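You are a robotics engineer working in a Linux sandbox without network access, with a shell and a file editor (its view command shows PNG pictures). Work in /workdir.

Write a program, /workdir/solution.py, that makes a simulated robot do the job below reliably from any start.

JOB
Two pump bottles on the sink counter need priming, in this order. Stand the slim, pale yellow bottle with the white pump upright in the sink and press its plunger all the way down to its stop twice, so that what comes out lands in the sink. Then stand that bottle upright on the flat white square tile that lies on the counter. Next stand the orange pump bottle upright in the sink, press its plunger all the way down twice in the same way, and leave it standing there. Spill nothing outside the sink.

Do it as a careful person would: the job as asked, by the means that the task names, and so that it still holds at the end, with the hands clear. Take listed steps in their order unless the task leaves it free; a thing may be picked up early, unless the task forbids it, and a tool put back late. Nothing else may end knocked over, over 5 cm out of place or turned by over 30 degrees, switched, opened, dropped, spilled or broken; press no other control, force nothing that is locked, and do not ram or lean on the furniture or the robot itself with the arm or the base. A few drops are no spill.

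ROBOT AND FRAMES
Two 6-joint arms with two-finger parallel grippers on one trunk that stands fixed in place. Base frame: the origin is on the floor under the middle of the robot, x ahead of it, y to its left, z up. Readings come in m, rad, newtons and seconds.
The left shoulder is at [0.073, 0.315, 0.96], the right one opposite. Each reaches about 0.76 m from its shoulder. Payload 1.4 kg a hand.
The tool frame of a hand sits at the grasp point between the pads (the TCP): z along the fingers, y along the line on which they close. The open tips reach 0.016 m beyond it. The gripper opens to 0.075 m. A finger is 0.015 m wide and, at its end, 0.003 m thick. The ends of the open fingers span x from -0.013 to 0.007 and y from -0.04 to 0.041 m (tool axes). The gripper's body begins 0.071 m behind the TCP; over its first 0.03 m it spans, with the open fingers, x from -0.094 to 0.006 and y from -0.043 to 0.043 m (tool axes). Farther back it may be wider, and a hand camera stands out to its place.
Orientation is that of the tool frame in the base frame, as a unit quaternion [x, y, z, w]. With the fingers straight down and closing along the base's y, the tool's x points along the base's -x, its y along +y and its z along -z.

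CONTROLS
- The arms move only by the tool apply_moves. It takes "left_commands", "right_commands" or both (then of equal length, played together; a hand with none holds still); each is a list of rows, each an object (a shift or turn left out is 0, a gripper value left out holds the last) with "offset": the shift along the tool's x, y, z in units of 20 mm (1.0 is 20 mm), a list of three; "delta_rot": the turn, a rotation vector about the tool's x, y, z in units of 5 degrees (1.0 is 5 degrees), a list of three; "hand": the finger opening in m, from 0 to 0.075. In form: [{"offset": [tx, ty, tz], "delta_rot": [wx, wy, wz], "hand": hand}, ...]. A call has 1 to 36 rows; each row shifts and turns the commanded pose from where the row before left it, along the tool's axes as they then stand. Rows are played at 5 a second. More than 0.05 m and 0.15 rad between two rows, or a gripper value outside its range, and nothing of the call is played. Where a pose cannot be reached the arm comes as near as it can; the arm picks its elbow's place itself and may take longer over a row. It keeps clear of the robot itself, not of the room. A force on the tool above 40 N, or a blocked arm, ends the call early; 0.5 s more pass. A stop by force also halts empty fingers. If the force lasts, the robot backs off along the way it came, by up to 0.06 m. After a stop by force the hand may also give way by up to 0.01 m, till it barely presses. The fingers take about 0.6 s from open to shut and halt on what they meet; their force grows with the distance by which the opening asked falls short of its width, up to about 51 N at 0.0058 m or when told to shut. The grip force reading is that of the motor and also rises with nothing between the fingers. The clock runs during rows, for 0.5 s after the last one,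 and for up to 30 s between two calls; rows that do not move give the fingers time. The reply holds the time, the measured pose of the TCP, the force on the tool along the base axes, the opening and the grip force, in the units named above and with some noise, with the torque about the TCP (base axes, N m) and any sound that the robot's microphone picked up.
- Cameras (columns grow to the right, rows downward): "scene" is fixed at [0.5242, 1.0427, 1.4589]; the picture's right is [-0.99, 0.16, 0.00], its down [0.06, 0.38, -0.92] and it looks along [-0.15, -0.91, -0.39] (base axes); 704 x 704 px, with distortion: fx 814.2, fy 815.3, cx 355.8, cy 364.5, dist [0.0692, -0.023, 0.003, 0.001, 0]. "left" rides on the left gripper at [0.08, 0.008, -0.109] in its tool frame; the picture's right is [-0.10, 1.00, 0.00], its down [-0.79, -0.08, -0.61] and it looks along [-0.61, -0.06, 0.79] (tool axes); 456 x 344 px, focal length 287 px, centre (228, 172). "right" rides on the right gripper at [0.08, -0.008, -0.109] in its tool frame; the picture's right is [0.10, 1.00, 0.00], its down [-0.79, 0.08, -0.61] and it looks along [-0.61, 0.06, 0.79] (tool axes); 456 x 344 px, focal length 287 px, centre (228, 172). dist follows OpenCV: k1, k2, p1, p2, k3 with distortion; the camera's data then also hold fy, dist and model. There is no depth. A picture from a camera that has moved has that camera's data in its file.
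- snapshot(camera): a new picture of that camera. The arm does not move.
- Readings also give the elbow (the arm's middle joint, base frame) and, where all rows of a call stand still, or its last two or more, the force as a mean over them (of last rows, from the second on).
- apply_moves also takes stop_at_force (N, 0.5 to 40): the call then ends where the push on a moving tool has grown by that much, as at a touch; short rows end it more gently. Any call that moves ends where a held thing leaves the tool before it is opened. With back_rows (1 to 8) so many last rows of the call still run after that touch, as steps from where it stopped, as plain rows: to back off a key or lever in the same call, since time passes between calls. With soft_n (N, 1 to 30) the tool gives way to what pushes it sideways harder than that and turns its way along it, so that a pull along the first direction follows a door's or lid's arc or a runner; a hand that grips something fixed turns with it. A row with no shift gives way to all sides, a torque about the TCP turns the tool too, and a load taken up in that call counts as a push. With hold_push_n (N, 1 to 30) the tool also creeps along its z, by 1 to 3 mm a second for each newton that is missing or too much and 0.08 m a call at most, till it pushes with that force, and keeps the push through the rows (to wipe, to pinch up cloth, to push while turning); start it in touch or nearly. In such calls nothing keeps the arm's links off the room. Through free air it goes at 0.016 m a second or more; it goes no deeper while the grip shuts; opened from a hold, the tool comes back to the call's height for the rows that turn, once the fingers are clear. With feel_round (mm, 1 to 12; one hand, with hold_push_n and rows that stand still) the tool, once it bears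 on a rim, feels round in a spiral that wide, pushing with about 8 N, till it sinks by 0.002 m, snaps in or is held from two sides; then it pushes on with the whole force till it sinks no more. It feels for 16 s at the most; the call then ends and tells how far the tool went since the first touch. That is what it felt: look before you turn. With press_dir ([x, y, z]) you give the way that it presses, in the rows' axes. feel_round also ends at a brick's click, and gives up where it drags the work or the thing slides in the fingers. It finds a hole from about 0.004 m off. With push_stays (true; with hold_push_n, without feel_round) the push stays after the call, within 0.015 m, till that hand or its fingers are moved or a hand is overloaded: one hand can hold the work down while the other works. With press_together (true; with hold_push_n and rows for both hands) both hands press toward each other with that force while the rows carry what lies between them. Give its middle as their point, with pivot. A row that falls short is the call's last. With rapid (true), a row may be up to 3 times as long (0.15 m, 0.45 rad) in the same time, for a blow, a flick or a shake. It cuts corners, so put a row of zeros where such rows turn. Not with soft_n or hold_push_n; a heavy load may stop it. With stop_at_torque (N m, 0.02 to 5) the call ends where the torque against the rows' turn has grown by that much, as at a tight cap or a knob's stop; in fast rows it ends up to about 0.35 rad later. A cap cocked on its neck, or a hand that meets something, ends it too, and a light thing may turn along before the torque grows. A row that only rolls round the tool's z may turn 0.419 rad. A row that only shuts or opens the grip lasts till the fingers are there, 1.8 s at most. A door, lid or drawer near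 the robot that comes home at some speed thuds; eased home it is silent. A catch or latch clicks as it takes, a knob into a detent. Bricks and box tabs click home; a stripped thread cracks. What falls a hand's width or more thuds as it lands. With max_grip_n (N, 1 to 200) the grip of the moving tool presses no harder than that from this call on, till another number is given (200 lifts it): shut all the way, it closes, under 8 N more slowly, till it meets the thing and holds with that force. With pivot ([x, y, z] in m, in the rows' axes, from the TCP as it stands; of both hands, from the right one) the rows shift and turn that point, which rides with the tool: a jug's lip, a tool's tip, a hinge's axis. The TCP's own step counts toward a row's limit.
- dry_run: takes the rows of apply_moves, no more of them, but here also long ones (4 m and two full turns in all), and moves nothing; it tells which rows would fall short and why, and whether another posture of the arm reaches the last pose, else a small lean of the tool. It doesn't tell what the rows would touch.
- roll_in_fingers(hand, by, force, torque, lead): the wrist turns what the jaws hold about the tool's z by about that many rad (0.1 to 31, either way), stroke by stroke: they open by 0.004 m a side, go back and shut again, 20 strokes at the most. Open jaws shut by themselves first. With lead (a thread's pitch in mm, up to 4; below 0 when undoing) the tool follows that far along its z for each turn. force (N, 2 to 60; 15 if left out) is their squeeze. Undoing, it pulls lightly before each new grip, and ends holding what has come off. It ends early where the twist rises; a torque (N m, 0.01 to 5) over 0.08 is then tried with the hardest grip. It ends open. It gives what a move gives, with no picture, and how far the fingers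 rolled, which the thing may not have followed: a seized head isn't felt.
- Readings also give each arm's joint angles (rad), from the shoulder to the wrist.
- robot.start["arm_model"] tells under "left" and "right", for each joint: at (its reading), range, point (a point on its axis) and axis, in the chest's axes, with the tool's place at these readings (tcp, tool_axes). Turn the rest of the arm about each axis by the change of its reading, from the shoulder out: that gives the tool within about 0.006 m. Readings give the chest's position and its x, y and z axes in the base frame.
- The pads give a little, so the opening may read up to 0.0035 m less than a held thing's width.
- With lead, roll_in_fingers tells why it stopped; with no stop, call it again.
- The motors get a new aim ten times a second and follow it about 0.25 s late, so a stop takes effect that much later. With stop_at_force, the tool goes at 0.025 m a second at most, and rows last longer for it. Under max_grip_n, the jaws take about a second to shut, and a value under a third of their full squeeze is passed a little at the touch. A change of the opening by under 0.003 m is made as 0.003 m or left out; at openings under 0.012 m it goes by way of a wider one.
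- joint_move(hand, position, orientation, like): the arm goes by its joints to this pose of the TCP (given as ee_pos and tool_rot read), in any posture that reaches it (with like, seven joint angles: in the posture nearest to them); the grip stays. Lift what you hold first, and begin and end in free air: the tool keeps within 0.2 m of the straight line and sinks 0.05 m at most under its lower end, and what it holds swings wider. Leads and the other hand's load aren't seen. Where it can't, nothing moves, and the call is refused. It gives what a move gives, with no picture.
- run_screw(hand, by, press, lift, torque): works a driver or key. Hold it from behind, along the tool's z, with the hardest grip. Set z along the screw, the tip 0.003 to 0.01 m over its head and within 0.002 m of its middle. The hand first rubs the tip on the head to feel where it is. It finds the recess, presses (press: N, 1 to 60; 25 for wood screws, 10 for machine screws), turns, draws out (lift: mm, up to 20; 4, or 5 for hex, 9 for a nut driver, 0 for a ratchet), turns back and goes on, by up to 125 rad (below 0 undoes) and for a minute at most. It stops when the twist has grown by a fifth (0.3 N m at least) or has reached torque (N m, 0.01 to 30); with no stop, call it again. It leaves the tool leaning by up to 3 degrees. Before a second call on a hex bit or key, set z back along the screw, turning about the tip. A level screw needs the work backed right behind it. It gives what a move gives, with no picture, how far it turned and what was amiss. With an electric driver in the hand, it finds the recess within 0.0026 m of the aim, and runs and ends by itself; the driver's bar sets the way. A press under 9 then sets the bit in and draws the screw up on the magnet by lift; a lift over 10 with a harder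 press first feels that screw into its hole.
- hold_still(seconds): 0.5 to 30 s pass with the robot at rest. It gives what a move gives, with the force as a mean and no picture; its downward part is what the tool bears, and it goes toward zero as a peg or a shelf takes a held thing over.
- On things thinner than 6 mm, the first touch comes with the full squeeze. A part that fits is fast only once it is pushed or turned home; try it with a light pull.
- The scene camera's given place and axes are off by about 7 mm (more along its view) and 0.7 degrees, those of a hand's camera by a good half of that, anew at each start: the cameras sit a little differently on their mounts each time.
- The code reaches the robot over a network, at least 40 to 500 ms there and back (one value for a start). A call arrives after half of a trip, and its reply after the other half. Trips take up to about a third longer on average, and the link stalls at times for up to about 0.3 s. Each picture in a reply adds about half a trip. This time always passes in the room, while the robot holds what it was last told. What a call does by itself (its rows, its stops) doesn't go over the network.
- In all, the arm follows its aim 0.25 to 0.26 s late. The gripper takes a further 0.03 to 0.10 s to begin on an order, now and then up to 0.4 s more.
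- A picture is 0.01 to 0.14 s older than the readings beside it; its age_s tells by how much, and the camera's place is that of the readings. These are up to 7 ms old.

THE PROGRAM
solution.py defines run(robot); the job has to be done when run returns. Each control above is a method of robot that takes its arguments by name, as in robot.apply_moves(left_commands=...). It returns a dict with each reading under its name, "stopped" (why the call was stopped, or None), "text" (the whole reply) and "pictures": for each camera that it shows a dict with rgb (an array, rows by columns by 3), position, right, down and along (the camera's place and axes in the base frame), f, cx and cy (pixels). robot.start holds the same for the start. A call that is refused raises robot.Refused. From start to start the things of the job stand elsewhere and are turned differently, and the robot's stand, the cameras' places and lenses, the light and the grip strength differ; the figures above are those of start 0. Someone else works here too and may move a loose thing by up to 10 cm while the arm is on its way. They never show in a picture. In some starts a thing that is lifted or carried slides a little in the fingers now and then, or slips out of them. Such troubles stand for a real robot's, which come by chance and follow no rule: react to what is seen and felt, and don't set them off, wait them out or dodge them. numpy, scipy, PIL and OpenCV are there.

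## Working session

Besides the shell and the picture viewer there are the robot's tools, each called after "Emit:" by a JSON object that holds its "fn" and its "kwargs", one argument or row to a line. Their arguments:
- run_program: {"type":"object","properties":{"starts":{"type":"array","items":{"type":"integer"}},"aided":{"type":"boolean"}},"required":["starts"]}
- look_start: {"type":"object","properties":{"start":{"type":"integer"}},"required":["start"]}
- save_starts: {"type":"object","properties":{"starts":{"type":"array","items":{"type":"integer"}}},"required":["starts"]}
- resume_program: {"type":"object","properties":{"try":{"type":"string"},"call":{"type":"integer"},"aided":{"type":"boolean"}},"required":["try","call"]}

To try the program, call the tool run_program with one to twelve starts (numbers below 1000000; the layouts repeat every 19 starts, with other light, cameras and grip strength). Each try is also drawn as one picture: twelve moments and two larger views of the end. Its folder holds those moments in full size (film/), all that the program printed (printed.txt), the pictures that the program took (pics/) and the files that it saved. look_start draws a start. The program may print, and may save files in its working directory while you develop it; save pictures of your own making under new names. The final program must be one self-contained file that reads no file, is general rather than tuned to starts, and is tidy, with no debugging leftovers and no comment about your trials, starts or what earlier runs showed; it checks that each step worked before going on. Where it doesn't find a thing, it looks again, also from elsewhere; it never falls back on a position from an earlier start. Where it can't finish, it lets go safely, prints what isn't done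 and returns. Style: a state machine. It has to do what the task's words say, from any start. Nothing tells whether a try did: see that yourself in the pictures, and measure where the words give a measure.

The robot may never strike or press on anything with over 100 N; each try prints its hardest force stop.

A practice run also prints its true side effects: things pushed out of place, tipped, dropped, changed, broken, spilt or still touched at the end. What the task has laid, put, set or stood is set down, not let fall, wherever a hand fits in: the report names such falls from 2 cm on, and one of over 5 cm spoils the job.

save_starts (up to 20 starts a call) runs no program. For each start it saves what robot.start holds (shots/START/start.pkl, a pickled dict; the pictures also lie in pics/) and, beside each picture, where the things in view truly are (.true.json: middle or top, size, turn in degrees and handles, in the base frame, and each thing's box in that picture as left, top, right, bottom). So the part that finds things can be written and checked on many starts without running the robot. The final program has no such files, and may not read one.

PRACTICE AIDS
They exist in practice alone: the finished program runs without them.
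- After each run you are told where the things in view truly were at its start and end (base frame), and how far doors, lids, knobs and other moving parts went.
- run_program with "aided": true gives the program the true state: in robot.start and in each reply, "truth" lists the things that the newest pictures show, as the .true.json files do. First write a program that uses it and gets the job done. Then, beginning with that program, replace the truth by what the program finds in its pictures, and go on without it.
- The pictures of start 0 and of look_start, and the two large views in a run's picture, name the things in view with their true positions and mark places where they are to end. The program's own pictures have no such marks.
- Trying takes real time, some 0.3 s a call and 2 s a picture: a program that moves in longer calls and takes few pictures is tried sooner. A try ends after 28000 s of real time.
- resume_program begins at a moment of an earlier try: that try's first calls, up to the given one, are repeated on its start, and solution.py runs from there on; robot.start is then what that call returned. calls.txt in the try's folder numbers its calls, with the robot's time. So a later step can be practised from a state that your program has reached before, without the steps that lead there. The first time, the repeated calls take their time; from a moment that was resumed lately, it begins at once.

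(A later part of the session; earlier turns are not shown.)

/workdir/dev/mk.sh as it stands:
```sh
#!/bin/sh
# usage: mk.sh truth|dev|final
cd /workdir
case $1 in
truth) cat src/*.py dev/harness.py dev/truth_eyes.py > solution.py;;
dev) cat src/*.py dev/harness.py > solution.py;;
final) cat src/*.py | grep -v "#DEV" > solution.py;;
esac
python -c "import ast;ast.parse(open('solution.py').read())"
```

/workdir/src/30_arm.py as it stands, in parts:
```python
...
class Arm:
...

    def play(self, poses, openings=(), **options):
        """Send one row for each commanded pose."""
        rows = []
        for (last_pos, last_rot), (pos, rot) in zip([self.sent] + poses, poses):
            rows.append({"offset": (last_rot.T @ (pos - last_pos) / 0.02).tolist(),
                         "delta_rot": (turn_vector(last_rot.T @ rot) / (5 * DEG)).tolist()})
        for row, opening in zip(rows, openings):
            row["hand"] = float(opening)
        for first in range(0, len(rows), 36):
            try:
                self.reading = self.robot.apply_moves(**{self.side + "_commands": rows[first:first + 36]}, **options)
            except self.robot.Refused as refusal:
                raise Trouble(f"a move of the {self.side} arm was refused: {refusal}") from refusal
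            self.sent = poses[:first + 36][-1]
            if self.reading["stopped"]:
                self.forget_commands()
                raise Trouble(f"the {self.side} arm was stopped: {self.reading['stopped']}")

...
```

```bash
cd /workdir && head -c 29000 src/40_job.py
```

```text
# ----------------------------------------------------------- state machine

LIFT = 0.035                # a carried bottle's foot above the counter
CARRY_Z = COUNTER_Z + LIFT
SINK_TILTS = np.arange(40, 49, 2) * DEG     # steep enough for the camera to clear the ledge
COUNTER_TILTS = np.arange(42, 76, 3) * DEG
SPARE = 0.012               # reach and room to keep in hand at a goal
HAND_CLEARANCE = 0.105      # from the other bottle's axis to the hand's middle line
PRESS_TILT = 48 * DEG
FLEX = 0.0003               # m / N by which the fingertips bend ahead under a press
MAX_PRESS = 30.0
STROKES = 2
EMPTY = 0.003               # shut fingers that are closer than this hold nothing
MAX_SLIDE = 0.016           # of the collar from between the pads
NOD_NOISE = 3 * DEG         # a held bottle's lean toward the camera is not seen finer than this
MAX_TROUBLES = 10
MAX_TRIPS = 12


class State(Enum):
    SURVEY = auto()
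    LOOK = auto()
    PLAN = auto()
    APPROACH = auto()
    PICK = auto()
    CARRY = auto()
    SET_DOWN = auto()
    PUMP = auto()
    RECOVER = auto()
    GIVE_UP = auto()
    DONE = auto()


class Place(Enum):
    SINK = auto()
    LEDGE = auto()      # where one hand leaves a bottle for the other
    TILE = auto()


@dataclass
class Hold:
    """A bottle's foot and axis in the frame of the hand that holds it."""
    foot: np.ndarray
    axis: np.ndarray

    @classmethod
    def planned(cls, bottle, tilt):
        axis = hand_axes(0.0, tilt).T @ UP
        return cls(-bottle.grip_height * axis, axis)

    def pose(self, foot, heading, lean=0.0):
        """The hand's pose that puts the foot there; a lean swings the top back."""
        forward = unit(np.cross([0.0, 1.0, 0.0], self.axis))
        upright = np.array([forward, np.cross(self.axis, forward), self.axis])
        rot = turn(heading * UP) @ turn([0.0, -lean, 0.0]) @ upright
        return foot - rot @ self.foot, rot


@dataclass
class Trip:
    """One pick and place."""
    place: Place
    tilt: float
    pick_heading: float
    goal: np.ndarray
    goal_heading: float


class Job:
    def __init__(self, robot):
        self.left, self.right = Hand(robot, "left"), Hand(robot, "right")
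        self.yellow = Bottle("pale yellow bottle", 0.0185, 0.173, 1.7, pale_yellow)
        self.orange = Bottle("orange bottle", 0.026, 0.178, 3.3, orange)
        self.bottle = self.yellow   # the bottle being dealt with
        self.hand = self.left       # the hand at work
        self.at_bottle = False      # whether that hand is out over the counter
        self.sink = self.tile = self.trip = self.hold = None
        self.troubles = self.trips = 0

    def run(self):
        steps = {State.SURVEY: self.survey, State.LOOK: self.look, State.PLAN: self.plan,
                 State.APPROACH: self.approach, State.PICK: self.pick, State.CARRY: self.carry,
                 State.SET_DOWN: self.set_down, State.PUMP: self.pump, State.RECOVER: self.recover,
                 State.GIVE_UP: self.give_up}
        state = State.SURVEY
        while state is not State.DONE:
            try:
                state = steps[state]()
            except Trouble as trouble:
                print(f"{state.name}: {trouble}")
                self.troubles += 1
                state = State.RECOVER if self.troubles <= MAX_TROUBLES else State.GIVE_UP

    # States. Each returns the next one or raises Trouble.

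    def survey(self):
        """Raise both hands, calibrate their cameras, and find the sink and the loose things."""
        for hand in (self.left, self.right):
            hand.rise()
        left, right = self.left.sweep(self.troubles), self.right.sweep(self.troubles)
        self.sink = find_sink(left + right, (self.left.calibrate(left) + self.right.calibrate(right)) / 2)
        if self.sink is None:
            raise Trouble("the sink is not to be seen")
        self.find_things(left + right)
        return State.PLAN

    def look(self):
        """With both hands clear, see where everything stands now."""
        self.withdraw()
        views, places = [], []
        for place in (self.yellow.foot, self.orange.foot, self.tile):
            if place is not None and all(flat_distance(place, other) > 0.04 for other in places):
                hand = self.by_nearness(place)[0]
                views.append(hand.look_toward(hand.bearing(place)))
                places.append(place)
        self.find_things(views)
        return State.PLAN

    def plan(self):
        """Choose the next step from where the bottles stand and how often they were pumped."""
        if self.at_bottle and self.is_finished(self.bottle):
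            return State.LOOK
        to_do = [bottle for bottle in (self.yellow, self.orange) if not self.is_finished(bottle)]
        if not to_do:
            return State.DONE
        bottle = self.bottle = to_do[0]
        place = Place.TILE if bottle is self.yellow and bottle.strokes == STROKES else Place.SINK
        if bottle.foot is None or (place is Place.TILE and self.tile is None) or self.trips > MAX_TRIPS:
            return State.GIVE_UP
        if place is Place.SINK and is_sunk(bottle.foot):
            hand, self.trip = self.hand if self.at_bottle else self.by_nearness(bottle.foot)[0], None
        else:
            hand, self.trip = self.choose_trip(place)
        if self.at_bottle and hand is not self.hand:
            return State.LOOK
        self.hand = hand
        return State.APPROACH

    def approach(self):
        """Bring the open fingers up to the bottle in stages, looking again at each."""
        hand, bottle, trip = self.hand, self.bottle, self.trip
        if not self.at_bottle:
            heading, tilt = (trip.pick_heading, trip.tilt) if trip else self.press_stance()
            self.partner(hand).park()
            hand.park(hand.bearing(bottle.foot - 0.25 * ahead(heading)))
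            self.at_bottle = True
            for back, up, lowest in ((0.13, 0.03, 0.1), (0.05, 0.015, 0.045)):
                pos = bottle.foot - back * ahead(heading)
                pos[2] = max(pos[2] + bottle.grip_height + up, COUNTER_Z + lowest)
                hand.move((pos, hand_axes(heading, tilt)))
                self.sight_bottle(0.03)
        return State.PICK if trip else State.PUMP

    def pick(self):
        """Grip the bottle by its collar and lift it."""
        hand, bottle, trip = self.hand, self.bottle, self.trip
        self.trips += 1
        for _ in range(4):
            hand.move((bottle.foot + bottle.grip_height * UP, hand_axes(trip.pick_heading, trip.tilt)),
                      speed=0.06, keep_trim=True)
            hand.settle()
            self.sight_bottle()
            if np.linalg.norm(bottle.foot + bottle.grip_height * UP - hand.pos) < 0.0035:
                break
        else:
            raise Trouble(f"the fingers do not line up with the {bottle.name}")
        hand.grip(0.05, 0.036, 0.0, 0.0, 0.0)
        self.hold = Hold.planned(bottle, trip.tilt)
        self.check_grip()
        hand.move(self.carry_pose(bottle.foot + LIFT * UP, trip.pick_heading), load=bottle.weight, speed=0.05)
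        self.check_hold()
        if np.linalg.norm(self.hold.foot + bottle.grip_height * self.hold.axis) > MAX_SLIDE:
            self.stand(bottle.foot, trip.pick_heading)
            raise Trouble(f"the {bottle.name} slid in the fingers")
        return State.CARRY

    def carry(self):
        """Bring the bottle over its goal, low and round the other bottle."""
        hand, trip = self.hand, self.trip
        start, heading = hand.pos + hand.rot @ self.hold.foot, hand.heading
        path = [self.carry_pose(np.r_[start[:2], z], heading) for z in np.arange(CARRY_Z, start[2] + 0.005, -0.04)[::-1]]
        if trip.place is Place.TILE:
            bearing = hand.bearing(self.tile) - hand.outward * 24 * DEG
            hand.retire(*path, *self.route(start, heading, hand.lookout(bearing)[0], bearing))
            self.aim_at_tile()
            start, heading, path = hand.pos, hand.heading, []
        hand.move(*path, *self.route(start, heading, trip.goal, trip.goal_heading), speed=0.12)
        self.check_hold()
        return State.SET_DOWN

    def set_down(self):
        """Lower the bottle until it bears on its foot, let go and see that it stands."""
        hand, trip = self.hand, self.trip
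        if trip.place is Place.SINK:
            hand.move(*[self.carry_pose(trip.goal + rise * UP, trip.goal_heading)
                        for rise in (0.15, 0.11, 0.07, LIFT)], speed=0.1)
            self.check_hold()
        self.stand(trip.goal, trip.goal_heading)
        hand.move((hand.pos + 0.03 * UP - 0.015 * ahead(hand.heading), hand.rot), speed=0.06)
        self.sight_bottle()
        return State.PLAN

    def pump(self):
        """Press the plunger to its stop with the shut fingertips, stroke by stroke."""
        hand, bottle = self.hand, self.bottle
        beside = hand.pos, hand.rot
        rot = hand_axes(hand.heading, self.press_tilt(hand.heading))
        hand.move((self.touch_point(rot) + 0.018 * UP, rot), speed=0.08)
        hand.settle(0.006)
        hand.grip(0.0, 0.0, 0.0)
        while bottle.strokes < STROKES:
            self.hover(rot)
            self.press(rot)
        hand.grip(OPEN, OPEN, OPEN)
        hand.move(beside, speed=0.08)
        self.sight_bottle()
        return State.PLAN

    def recover(self):
        """Go on with a bottle that is still held; else clear the hand and look afresh."""
        if self.sink is None:
            return State.SURVEY
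        if self.hold and self.hand.opening > EMPTY:
            self.hand.move((self.hand.pos + 0.01 * UP, self.hand.rot), load=self.bottle.weight, speed=0.05)
            self.check_hold()
            return State.CARRY
        self.hold = None
        return State.LOOK

    def give_up(self):
        """Put down what is held, clear the hand and tell what is left undone."""
        try:
            if self.hold and self.hand.opening > EMPTY:
                self.put_back()
            self.withdraw()
        except Trouble as trouble:
            print(f"Could not clear the hand: {trouble}")
        for bottle, place in ((self.yellow, "on the tile"), (self.orange, "in the sink")):
            if not self.is_finished(bottle):
                print(f"Not done: the {bottle.name}, pumped {bottle.strokes} of {STROKES} times, is to end {place}.")
        return State.DONE

    # Planning.

    @property
    def other(self):
        return self.orange if self.bottle is self.yellow else self.yellow

    def is_finished(self, bottle):
        if bottle.foot is None or bottle.strokes < STROKES:
            return False
        return self.on_tile(bottle.foot) if bottle is self.yellow else is_sunk(bottle.foot)

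    def on_tile(self, foot):
        return self.tile is not None and flat_distance(foot, self.tile) < TILE_HALF - self.yellow.radius

    def by_nearness(self, place):
        return sorted((self.left, self.right), key=lambda hand: flat_distance(hand.base, place))

    def partner(self, hand):
        return self.right if hand is self.left else self.left

    def goals(self, hand, place):
        """Spots for the bottle's foot, the best first."""
        x, y = self.sink
        taker = self.partner(hand)
        if place is Place.TILE:
            return [self.tile]
        if place is Place.LEDGE:
            ledge = [np.array([x - SINK_HALF[0] - LEDGE_WIDTH / 2, aside, COUNTER_Z])
                     for aside in hand.outward * np.arange(0.04, 0.25, 0.02)]
            return [spot for spot in ledge if self.clearance(spot, taker.bearing(spot)) > HAND_CLEARANCE + 0.02]
        spots = [np.array([x - short, y + hand.outward * aside, SINK_Z])
                 for short in (0.095, 0.105) for aside in np.r_[np.arange(0.13, -0.14, -0.02), 0.15]]
        hands = [hand]
        if self.bottle is self.yellow and hand.outward * self.tile[1] < 0:
            hands.append(taker)
        return sorted(spots, key=lambda spot: sum(self.awkwardness(each, spot) for each in hands))

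    def awkwardness(self, hand, spot):
        """How far the hand has to tilt and swing to hold the bottle at a spot in the sink."""
        for tilt in SINK_TILTS:
            heading = self.free_heading(hand, spot, tilt, SPARE)
            if heading is not None:
                return min(tilt + 0.4 * abs(heading - hand.bearing(spot)), 52 * DEG)
        return 52 * DEG

    def clearance(self, foot, heading):
        """Distance from the other bottle to a hand that works at this spot."""
        if self.other.foot is None:
            return np.inf
        offset = (self.other.foot - foot)[:2]
        along = np.clip(offset @ ahead(heading)[:2], -0.25, 0.0)
        return np.linalg.norm(offset - along * ahead(heading)[:2])

    def free_heading(self, hand, foot, tilt, spare=0.002):
        """A heading from which the hand can hold the bottle at this spot, or None."""
        collar = foot + self.bottle.grip_height * UP
        for swing in (0, 10, -10, 20, -20, 30, -30, 40, -40):
            heading = hand.bearing(foot) + swing * DEG
            if self.clearance(foot, heading) > HAND_CLEARANCE + spare:
                beyond = collar + spare * ahead(heading) + 0.004 * UP
                return heading if hand.reaches(beyond, hand_axes(heading, tilt)) else None
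        return None

    def plan_trip(self, hand, place):
        foot = self.bottle.foot
        deep = place is Place.SINK or is_sunk(foot)
        picks = [(tilt, self.free_heading(hand, foot, tilt, spare))
                 for spare in (SPARE, 0.002) for tilt in (SINK_TILTS if deep else COUNTER_TILTS)]
        picks = [(tilt, heading) for tilt, heading in picks if heading is not None]
        for goal in self.goals(hand, place) if picks else []:
            for tilt, pick_heading in picks:
                goal_heading = self.free_heading(hand, goal, tilt, SPARE)
                if goal_heading is not None:
                    return Trip(place, tilt, pick_heading, goal, goal_heading)
        return None

    def choose_trip(self, place):
        """A hand and its trip to a place, or else to the ledge, where the other hand takes over."""
        for stop in (place, Place.LEDGE):
            for hand in self.by_nearness(self.bottle.foot):
                trip = self.plan_trip(hand, stop)
                if trip:
                    return hand, trip
        raise Trouble(f"no hand can get at the {self.bottle.name}")

    def touch_point(self, rot):
        """Where the hand is when its fingertips rest on the pump's head."""
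        return self.bottle.foot + (self.bottle.height + HEAD_HEIGHT) * UP - rot @ FINGERTIP

    def press_tilt(self, heading):
        for tilt in PRESS_TILT + np.arange(0, 13, 2) * DEG:
            rot = hand_axes(heading, tilt)
            if self.hand.reaches(self.touch_point(rot) + 0.025 * UP, rot):
                return tilt
        raise Trouble(f"the pump of the {self.bottle.name} is out of reach")

    def press_stance(self):
        heading = self.free_heading(self.hand, self.bottle.foot, 60 * DEG)
        if heading is None:
            raise Trouble(f"the hand cannot get at the pump of the {self.bottle.name}")
        return heading, self.press_tilt(heading)

    def route(self, start, start_heading, goal, goal_heading):
        """Poses that lead back to a lane along the counter, along it and in to the goal."""
        for lane in np.arange(min(start[0], goal[0]), 0.24, -0.02):
            corners = np.array([np.r_[(foot - back * (foot[0] - lane) / np.cos(heading) * ahead(heading))[:2], heading]
                                for foot, heading, back in ((start, start_heading, 0), (start, start_heading, 1),
                                                            (goal, goal_heading, 1), (goal, goal_heading, 0))])
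            steps = np.vstack([np.linspace(a, b, 2 + int(flat_distance(a, b) / 0.04))[1:]
                               for a, b in zip(corners, corners[1:])])
            if all(self.clearance(step, step[2]) > HAND_CLEARANCE - 0.005 for step in steps):
                break
        return [self.carry_pose(np.array([x, y, CARRY_Z]), heading) for x, y, heading in steps]

    def carry_pose(self, foot, heading):
        """The hand's pose for a foot's place, leaning the bottle only to reach it."""
        for lean in np.arange(0, 31, 2) * DEG:
            pose = self.hold.pose(foot, heading, lean)
            if self.hand.reaches(*pose):
                return pose
        raise Trouble(f"the {self.hand.side} hand cannot carry the bottle that far")

    # Looking.

    def find_things(self, views):
        """Find the bottles and the tile in these views, with more views for what they do not show."""
        feet, tile = {}, None
        for attempt in range(3):
            if attempt:
                views = self.left.sweep(attempt) + self.right.sweep(attempt)
            for bottle in {self.yellow, self.orange} - set(feet):
                seen = find_bottle(views, bottle, self.sink)
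                if seen:
                    feet[bottle] = seen.foot
            if tile is None:
                hulls = [hull(bottle, foot) for bottle, foot in feet.items() if not is_sunk(foot)]
                tile = find_tile([view.past(hulls) for view in views], self.sink, self.tile)
            if len(feet) == 2 and tile is not None:
                break
        if tile is not None:
            self.tile = tile
        for bottle in (self.yellow, self.orange):
            bottle.foot = self.grounded(feet[bottle]) if bottle in feet else None

    def grounded(self, foot):
        """A measured foot, put at the height of what it stands on."""
        return np.r_[foot[:2], SINK_Z if is_sunk(foot) else TILE_Z if self.on_tile(foot) else COUNTER_Z]

    def view_of(self, foot):
        view = self.hand.look()
        return view.into(self.sink) if is_sunk(foot) else view

    def sight_bottle(self, within=0.018):
        """Measure where the bottle stands, from close by. Its height also tells the hand's own."""
        bottle = self.bottle
        seen = locate_bottle(self.view_of(bottle.foot), bottle, bottle.foot, within=within)
        if not seen or seen.axis[2] < np.cos(5 * DEG) or np.linalg.norm(seen.foot - bottle.foot) > within + 0.01:
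            raise Trouble(f"the {bottle.name} does not stand where it was")
        foot = seen.foot + bottle.height * (seen.axis - UP)
        bottle.foot = self.grounded(foot)
        self.hand.offset = self.hand.offset + bottle.foot - foot

    def aim_at_tile(self):
        """Look for the tile again, past the bottle in the hand."""
        hand, trip = self.hand, self.trip
        tile = find_tile([hand.look()], self.sink, self.tile)
        for swing in (24, 0, -45):
            if tile is None:
                view = hand.look_toward(hand.bearing(self.tile) + hand.outward * swing * DEG)
                tile = find_tile([view], self.sink, self.tile)
        if tile is None:
            raise Trouble("the tile is not to be seen")
        self.tile = tile
        heading = self.free_heading(hand, tile, trip.tilt)
        if heading is None:
            self.put_back()
            raise Trouble("the tile cannot be reached with this grip")
        trip.goal, trip.goal_heading = tile, heading

    def check_grip(self):
        if self.hand.opening < EMPTY:
            raise Trouble(f"the {self.bottle.name} is not in the fingers")

    def check_hold(self):
        """Measure how the bottle now sits in the fingers."""
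        self.check_grip()
        hand, bottle = self.hand, self.bottle
        foot = hand.pos + hand.rot @ self.hold.foot
        seen = locate_bottle(self.view_of(foot), bottle, foot, hand.rot @ self.hold.axis, sway=3.4 * DEG, headless=True)
        if not seen:
            raise Trouble(f"the {bottle.name} is not seen in the fingers")
        top, axis = (seen.foot + bottle.height * seen.axis - hand.pos) @ hand.rot, seen.axis @ hand.rot
        nod = np.cross(self.hold.axis, axis)[1]
        axis = turn([0.0, -np.clip(nod, -NOD_NOISE, NOD_NOISE), 0.0]) @ axis
        self.hold = Hold(top - bottle.height * axis, axis)

    # Moving.

    def withdraw(self):
        """Take the fingers up and back, off the bottle, and park the hand."""
        hand = self.hand
        if self.at_bottle:
            if hand.opening < OPEN - 0.005:
                hand.grip(OPEN, OPEN, OPEN)
            pos, rot, back = hand.pos, hand.rot, -ahead(hand.heading)
            clear = pos + min(0.12, flat_distance(pos, hand.base) - 0.2) * back
            clear[2] = max(pos[2] + 0.02, COUNTER_Z + 0.14)
            hand.retire((pos + 0.03 * back + 0.02 * UP, rot), (clear, rot), load=0.0)
            self.at_bottle = False

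    def stand(self, goal, heading):
        """Bring the held bottle down until it sinks no more, and let go."""
        hand = self.hand
        pos, rot = self.hold.pose(goal, heading)
        hand.move((pos + 0.012 * UP, rot), speed=0.05)
        hand.settle(0.003)
        hand.move((pos, rot), load=0.0, speed=0.015, keep_trim=True)
        for _ in range(7):
            height = hand.pos[2]
            hand.move((np.r_[pos[:2], height - 0.002], rot), load=hand.load - 0.7, speed=0.02, keep_trim=True)
            if hand.pos[2] > height - 0.0015:
                break
        else:
            raise Trouble(f"the {self.bottle.name} finds nothing to stand on")
        hand.move((np.r_[pos[:2], hand.pos[2]], rot), load=0.0, keep_trim=True)
        hand.release()
        self.hold, self.bottle.foot = None, goal

    def put_back(self):
        """Stand the held bottle where it was taken from."""
        hand, foot, heading = self.hand, self.bottle.foot, self.trip.pick_heading
        hand.move(*self.route(hand.pos + hand.rot @ self.hold.foot, hand.heading, foot, heading), speed=0.12)
        self.stand(foot, heading)

    def hover(self, rot):
        """Centre the fingertips just over the pump's head."""
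        hand = self.hand
        for _ in range(4):
            hand.move((self.touch_point(rot) + 0.008 * UP, rot), speed=0.03, keep_trim=True)
            hand.settle()
            self.sight_bottle()
            if flat_distance(hand.pos, self.touch_point(rot)) < 0.0028:
                return
        raise Trouble(f"the fingertips do not line up with the {self.bottle.name}")

    def press(self, rot):
        """One stroke: lean on the head until it is seen to be down, a little harder still, and ease off."""
        hand, bottle = self.hand, self.bottle
        touch, forward = self.touch_point(rot), ahead(hand.heading)

        def lean(force):
            for step in np.linspace(-hand.load, force, 1 + int(np.ceil(abs(force + hand.load) / 3.5)))[1:]:
                hand.add_trim(0.6 * hand.miss() * [1, 1, 0, 0.5, 0.5, 0.5])
                pos = np.r_[(touch - FLEX * step * forward)[:2], min(hand.pos[2], touch[2])]
                hand.move((pos, rot), load=-step, speed=0.02, keep_trim=True)

        lean(1.0)
        force, fault = 10.0, "does not reach its stop"
        while force <= MAX_PRESS:
            lean(force)
            view = self.view_of(bottle.foot)
            tip = hand.pos + hand.rot @ FINGERTIP
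            seen = locate_bottle(view, bottle, tip - (bottle.height + HEAD_HEIGHT - 0.8 * STROKE) * UP,
                                 within=0.012, sway=0.3 * DEG, headless=True)
            if not seen or flat_distance(tip, seen.foot + bottle.height * seen.axis) > 0.007:
                fault = "slides from under the fingertips"
                break
            travel = plunger_travel(view, bottle, seen)
            print(f"{force:.0f}:{travel * 1000:.0f}", end=" ")  #DEV
            if travel > STROKE - 0.0012:
                lean(1.2 * force)
                bottle.strokes, fault = bottle.strokes + 1, None
                break
            force += np.clip(force * (STROKE - 0.0004 - travel) / (travel + 0.002), 1.5, 7.0)
        lean(0.5)
        hand.move((touch + 0.016 * UP, rot), load=0.0, speed=0.04)
        if fault:
            raise Trouble(f"the plunger of the {bottle.name} {fault}")


def run(robot):
    Job(robot).run()
```

```bash
cd /workdir && python - <<'E'
import re
p='src/30_arm.py'
s=open(p).read()
s=s.replace("def play(self, poses, openings=(), **options):","def play(self, poses, openings=()):").replace("rows[first:first + 36]}, **options)","rows[first:first + 36]})")
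open(p,'w').write(s)
E
dev/mk.sh dev && cat dev/harness.py && cat dev/audit.py
```

```text
# ---- development harness
import pickle as _pk, sys as _sys, time as _time
_LOG=[];_TRUE={}
class _Proxy:
    def __init__(s,robot):
        s._r=robot;s.start=robot.start;s.Refused=robot.Refused;s._note(robot.start)
        _LOG.append(dict(kind='start',r=robot.start,tag='start',truth=dict(_TRUE)))
    def _note(s,r):
        for t in r.get('truth') or []: _TRUE[t['name']]=t
    def __getattr__(s,name):
        def call(**kw):
            f=_sys._getframe(1);tags=[];arm=job=None
            while f and f.f_code.co_name!='run':
                if not f.f_code.co_name.startswith('<'): tags.append(f.f_code.co_name)
                o=f.f_locals.get('self')
                if isinstance(o,Arm): arm=o
                if isinstance(o,Job): job=o
                f=f.f_back
            r=getattr(s._r,name)(**kw);s._note(r)
            e=dict(kind='snap' if name=='snapshot' else 'move',name=name,kw=kw,r=r,tag='/'.join(t for t in tags[::-1] if t not in('play','view_of')),truth=dict(_TRUE),cam=kw.get('camera'),cpu=_time.process_time())
            if arm: e.update(side=arm.side,aim=arm.aim,sent=arm.sent,load=arm.load,trim=arm.trim,skew=arm.skew,reading=arm.reading if name=='snapshot' else r,mount=getattr(arm,'mount',None),offset=arm.offset.copy())
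            if job: e.update(bottle=job.bottle.name,foot=job.bottle.foot,hold=job.hold and (job.hold.foot,job.hold.axis),sink=job.sink,tile=job.tile,goal=job.trip and job.trip.goal)
            _LOG.append(e);return r
        return call
_run=run
def run(robot):
    try: _run(_Proxy(robot))
    except Exception as x:
        import traceback;print('CRASH',repr(x)[:300],[(f.name,f.lineno) for f in traceback.extract_tb(x.__traceback__)][-5:])
    finally: _pk.dump(_LOG,open('log.pkl','wb'))
from ds import *
for r in runs(sys.argv[1]):
    L=log(r);o=[r[9:]]
    for y,n in((True,'cleanser bottle'),(False,'shower oil bottle')):
        peaks=[];cur=0;out=0;tl=0
        for e in L:
            if n+' pump' not in e['truth'] or n not in e['truth']: continue
            p=e['truth'][n+' pump']['now']*1000;f,ax=bottle(e,y)
            if f[2]>.75: out=max(out,p)
            if p>3: cur=max(cur,p)
            elif cur: peaks.append(round(cur,1));cur=0
            if 'press' in e['tag']: tl=max(tl,np.degrees(np.arccos(ax[2])))
        o.append(f'{peaks} out{out:.1f} lean{tl:.0f}')
    T=L[-1]['truth'];o.append('tile%s'%((bottle(L[-1],True)[0]-T['white swatch tile']['centre'])[:2]*1000).round().astype(int))
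    o.append('w'+','.join(f"{e['r'][e['side']+'_gripper_width']*1000:.0f}" for e in L if e['tag']=='pick/grip'))
    o.append('rel'+','.join(f"{np.degrees(np.arccos(bottle(p,'yellow' in p['bottle'])[1][2])):.0f}" for p,e in zip(L,L[1:]) if 'release' in e['tag']))
    for n in('cleanser bottle','shower oil bottle','white swatch tile'):
        P=[(i,e['tag'],np.array(e['truth'][n]['centre'])) for i,e in enumerate(L) if n in e['truth']]
        for (i,t,a),(j,u,b) in zip(P,P[1:]):
            if np.linalg.norm(a-b)>.012 and (not L[j].get('hold') or ('yellow' in L[j]['bottle'])!=(n[0]=='c') or n[0]=='w'): o.append(f'MOVED {n[:5]} {j} {u} {((b-a)*1000).round()}')
    o.append(f"cpu{L[-1]['cpu']:.0f}")
    print(*o)
```

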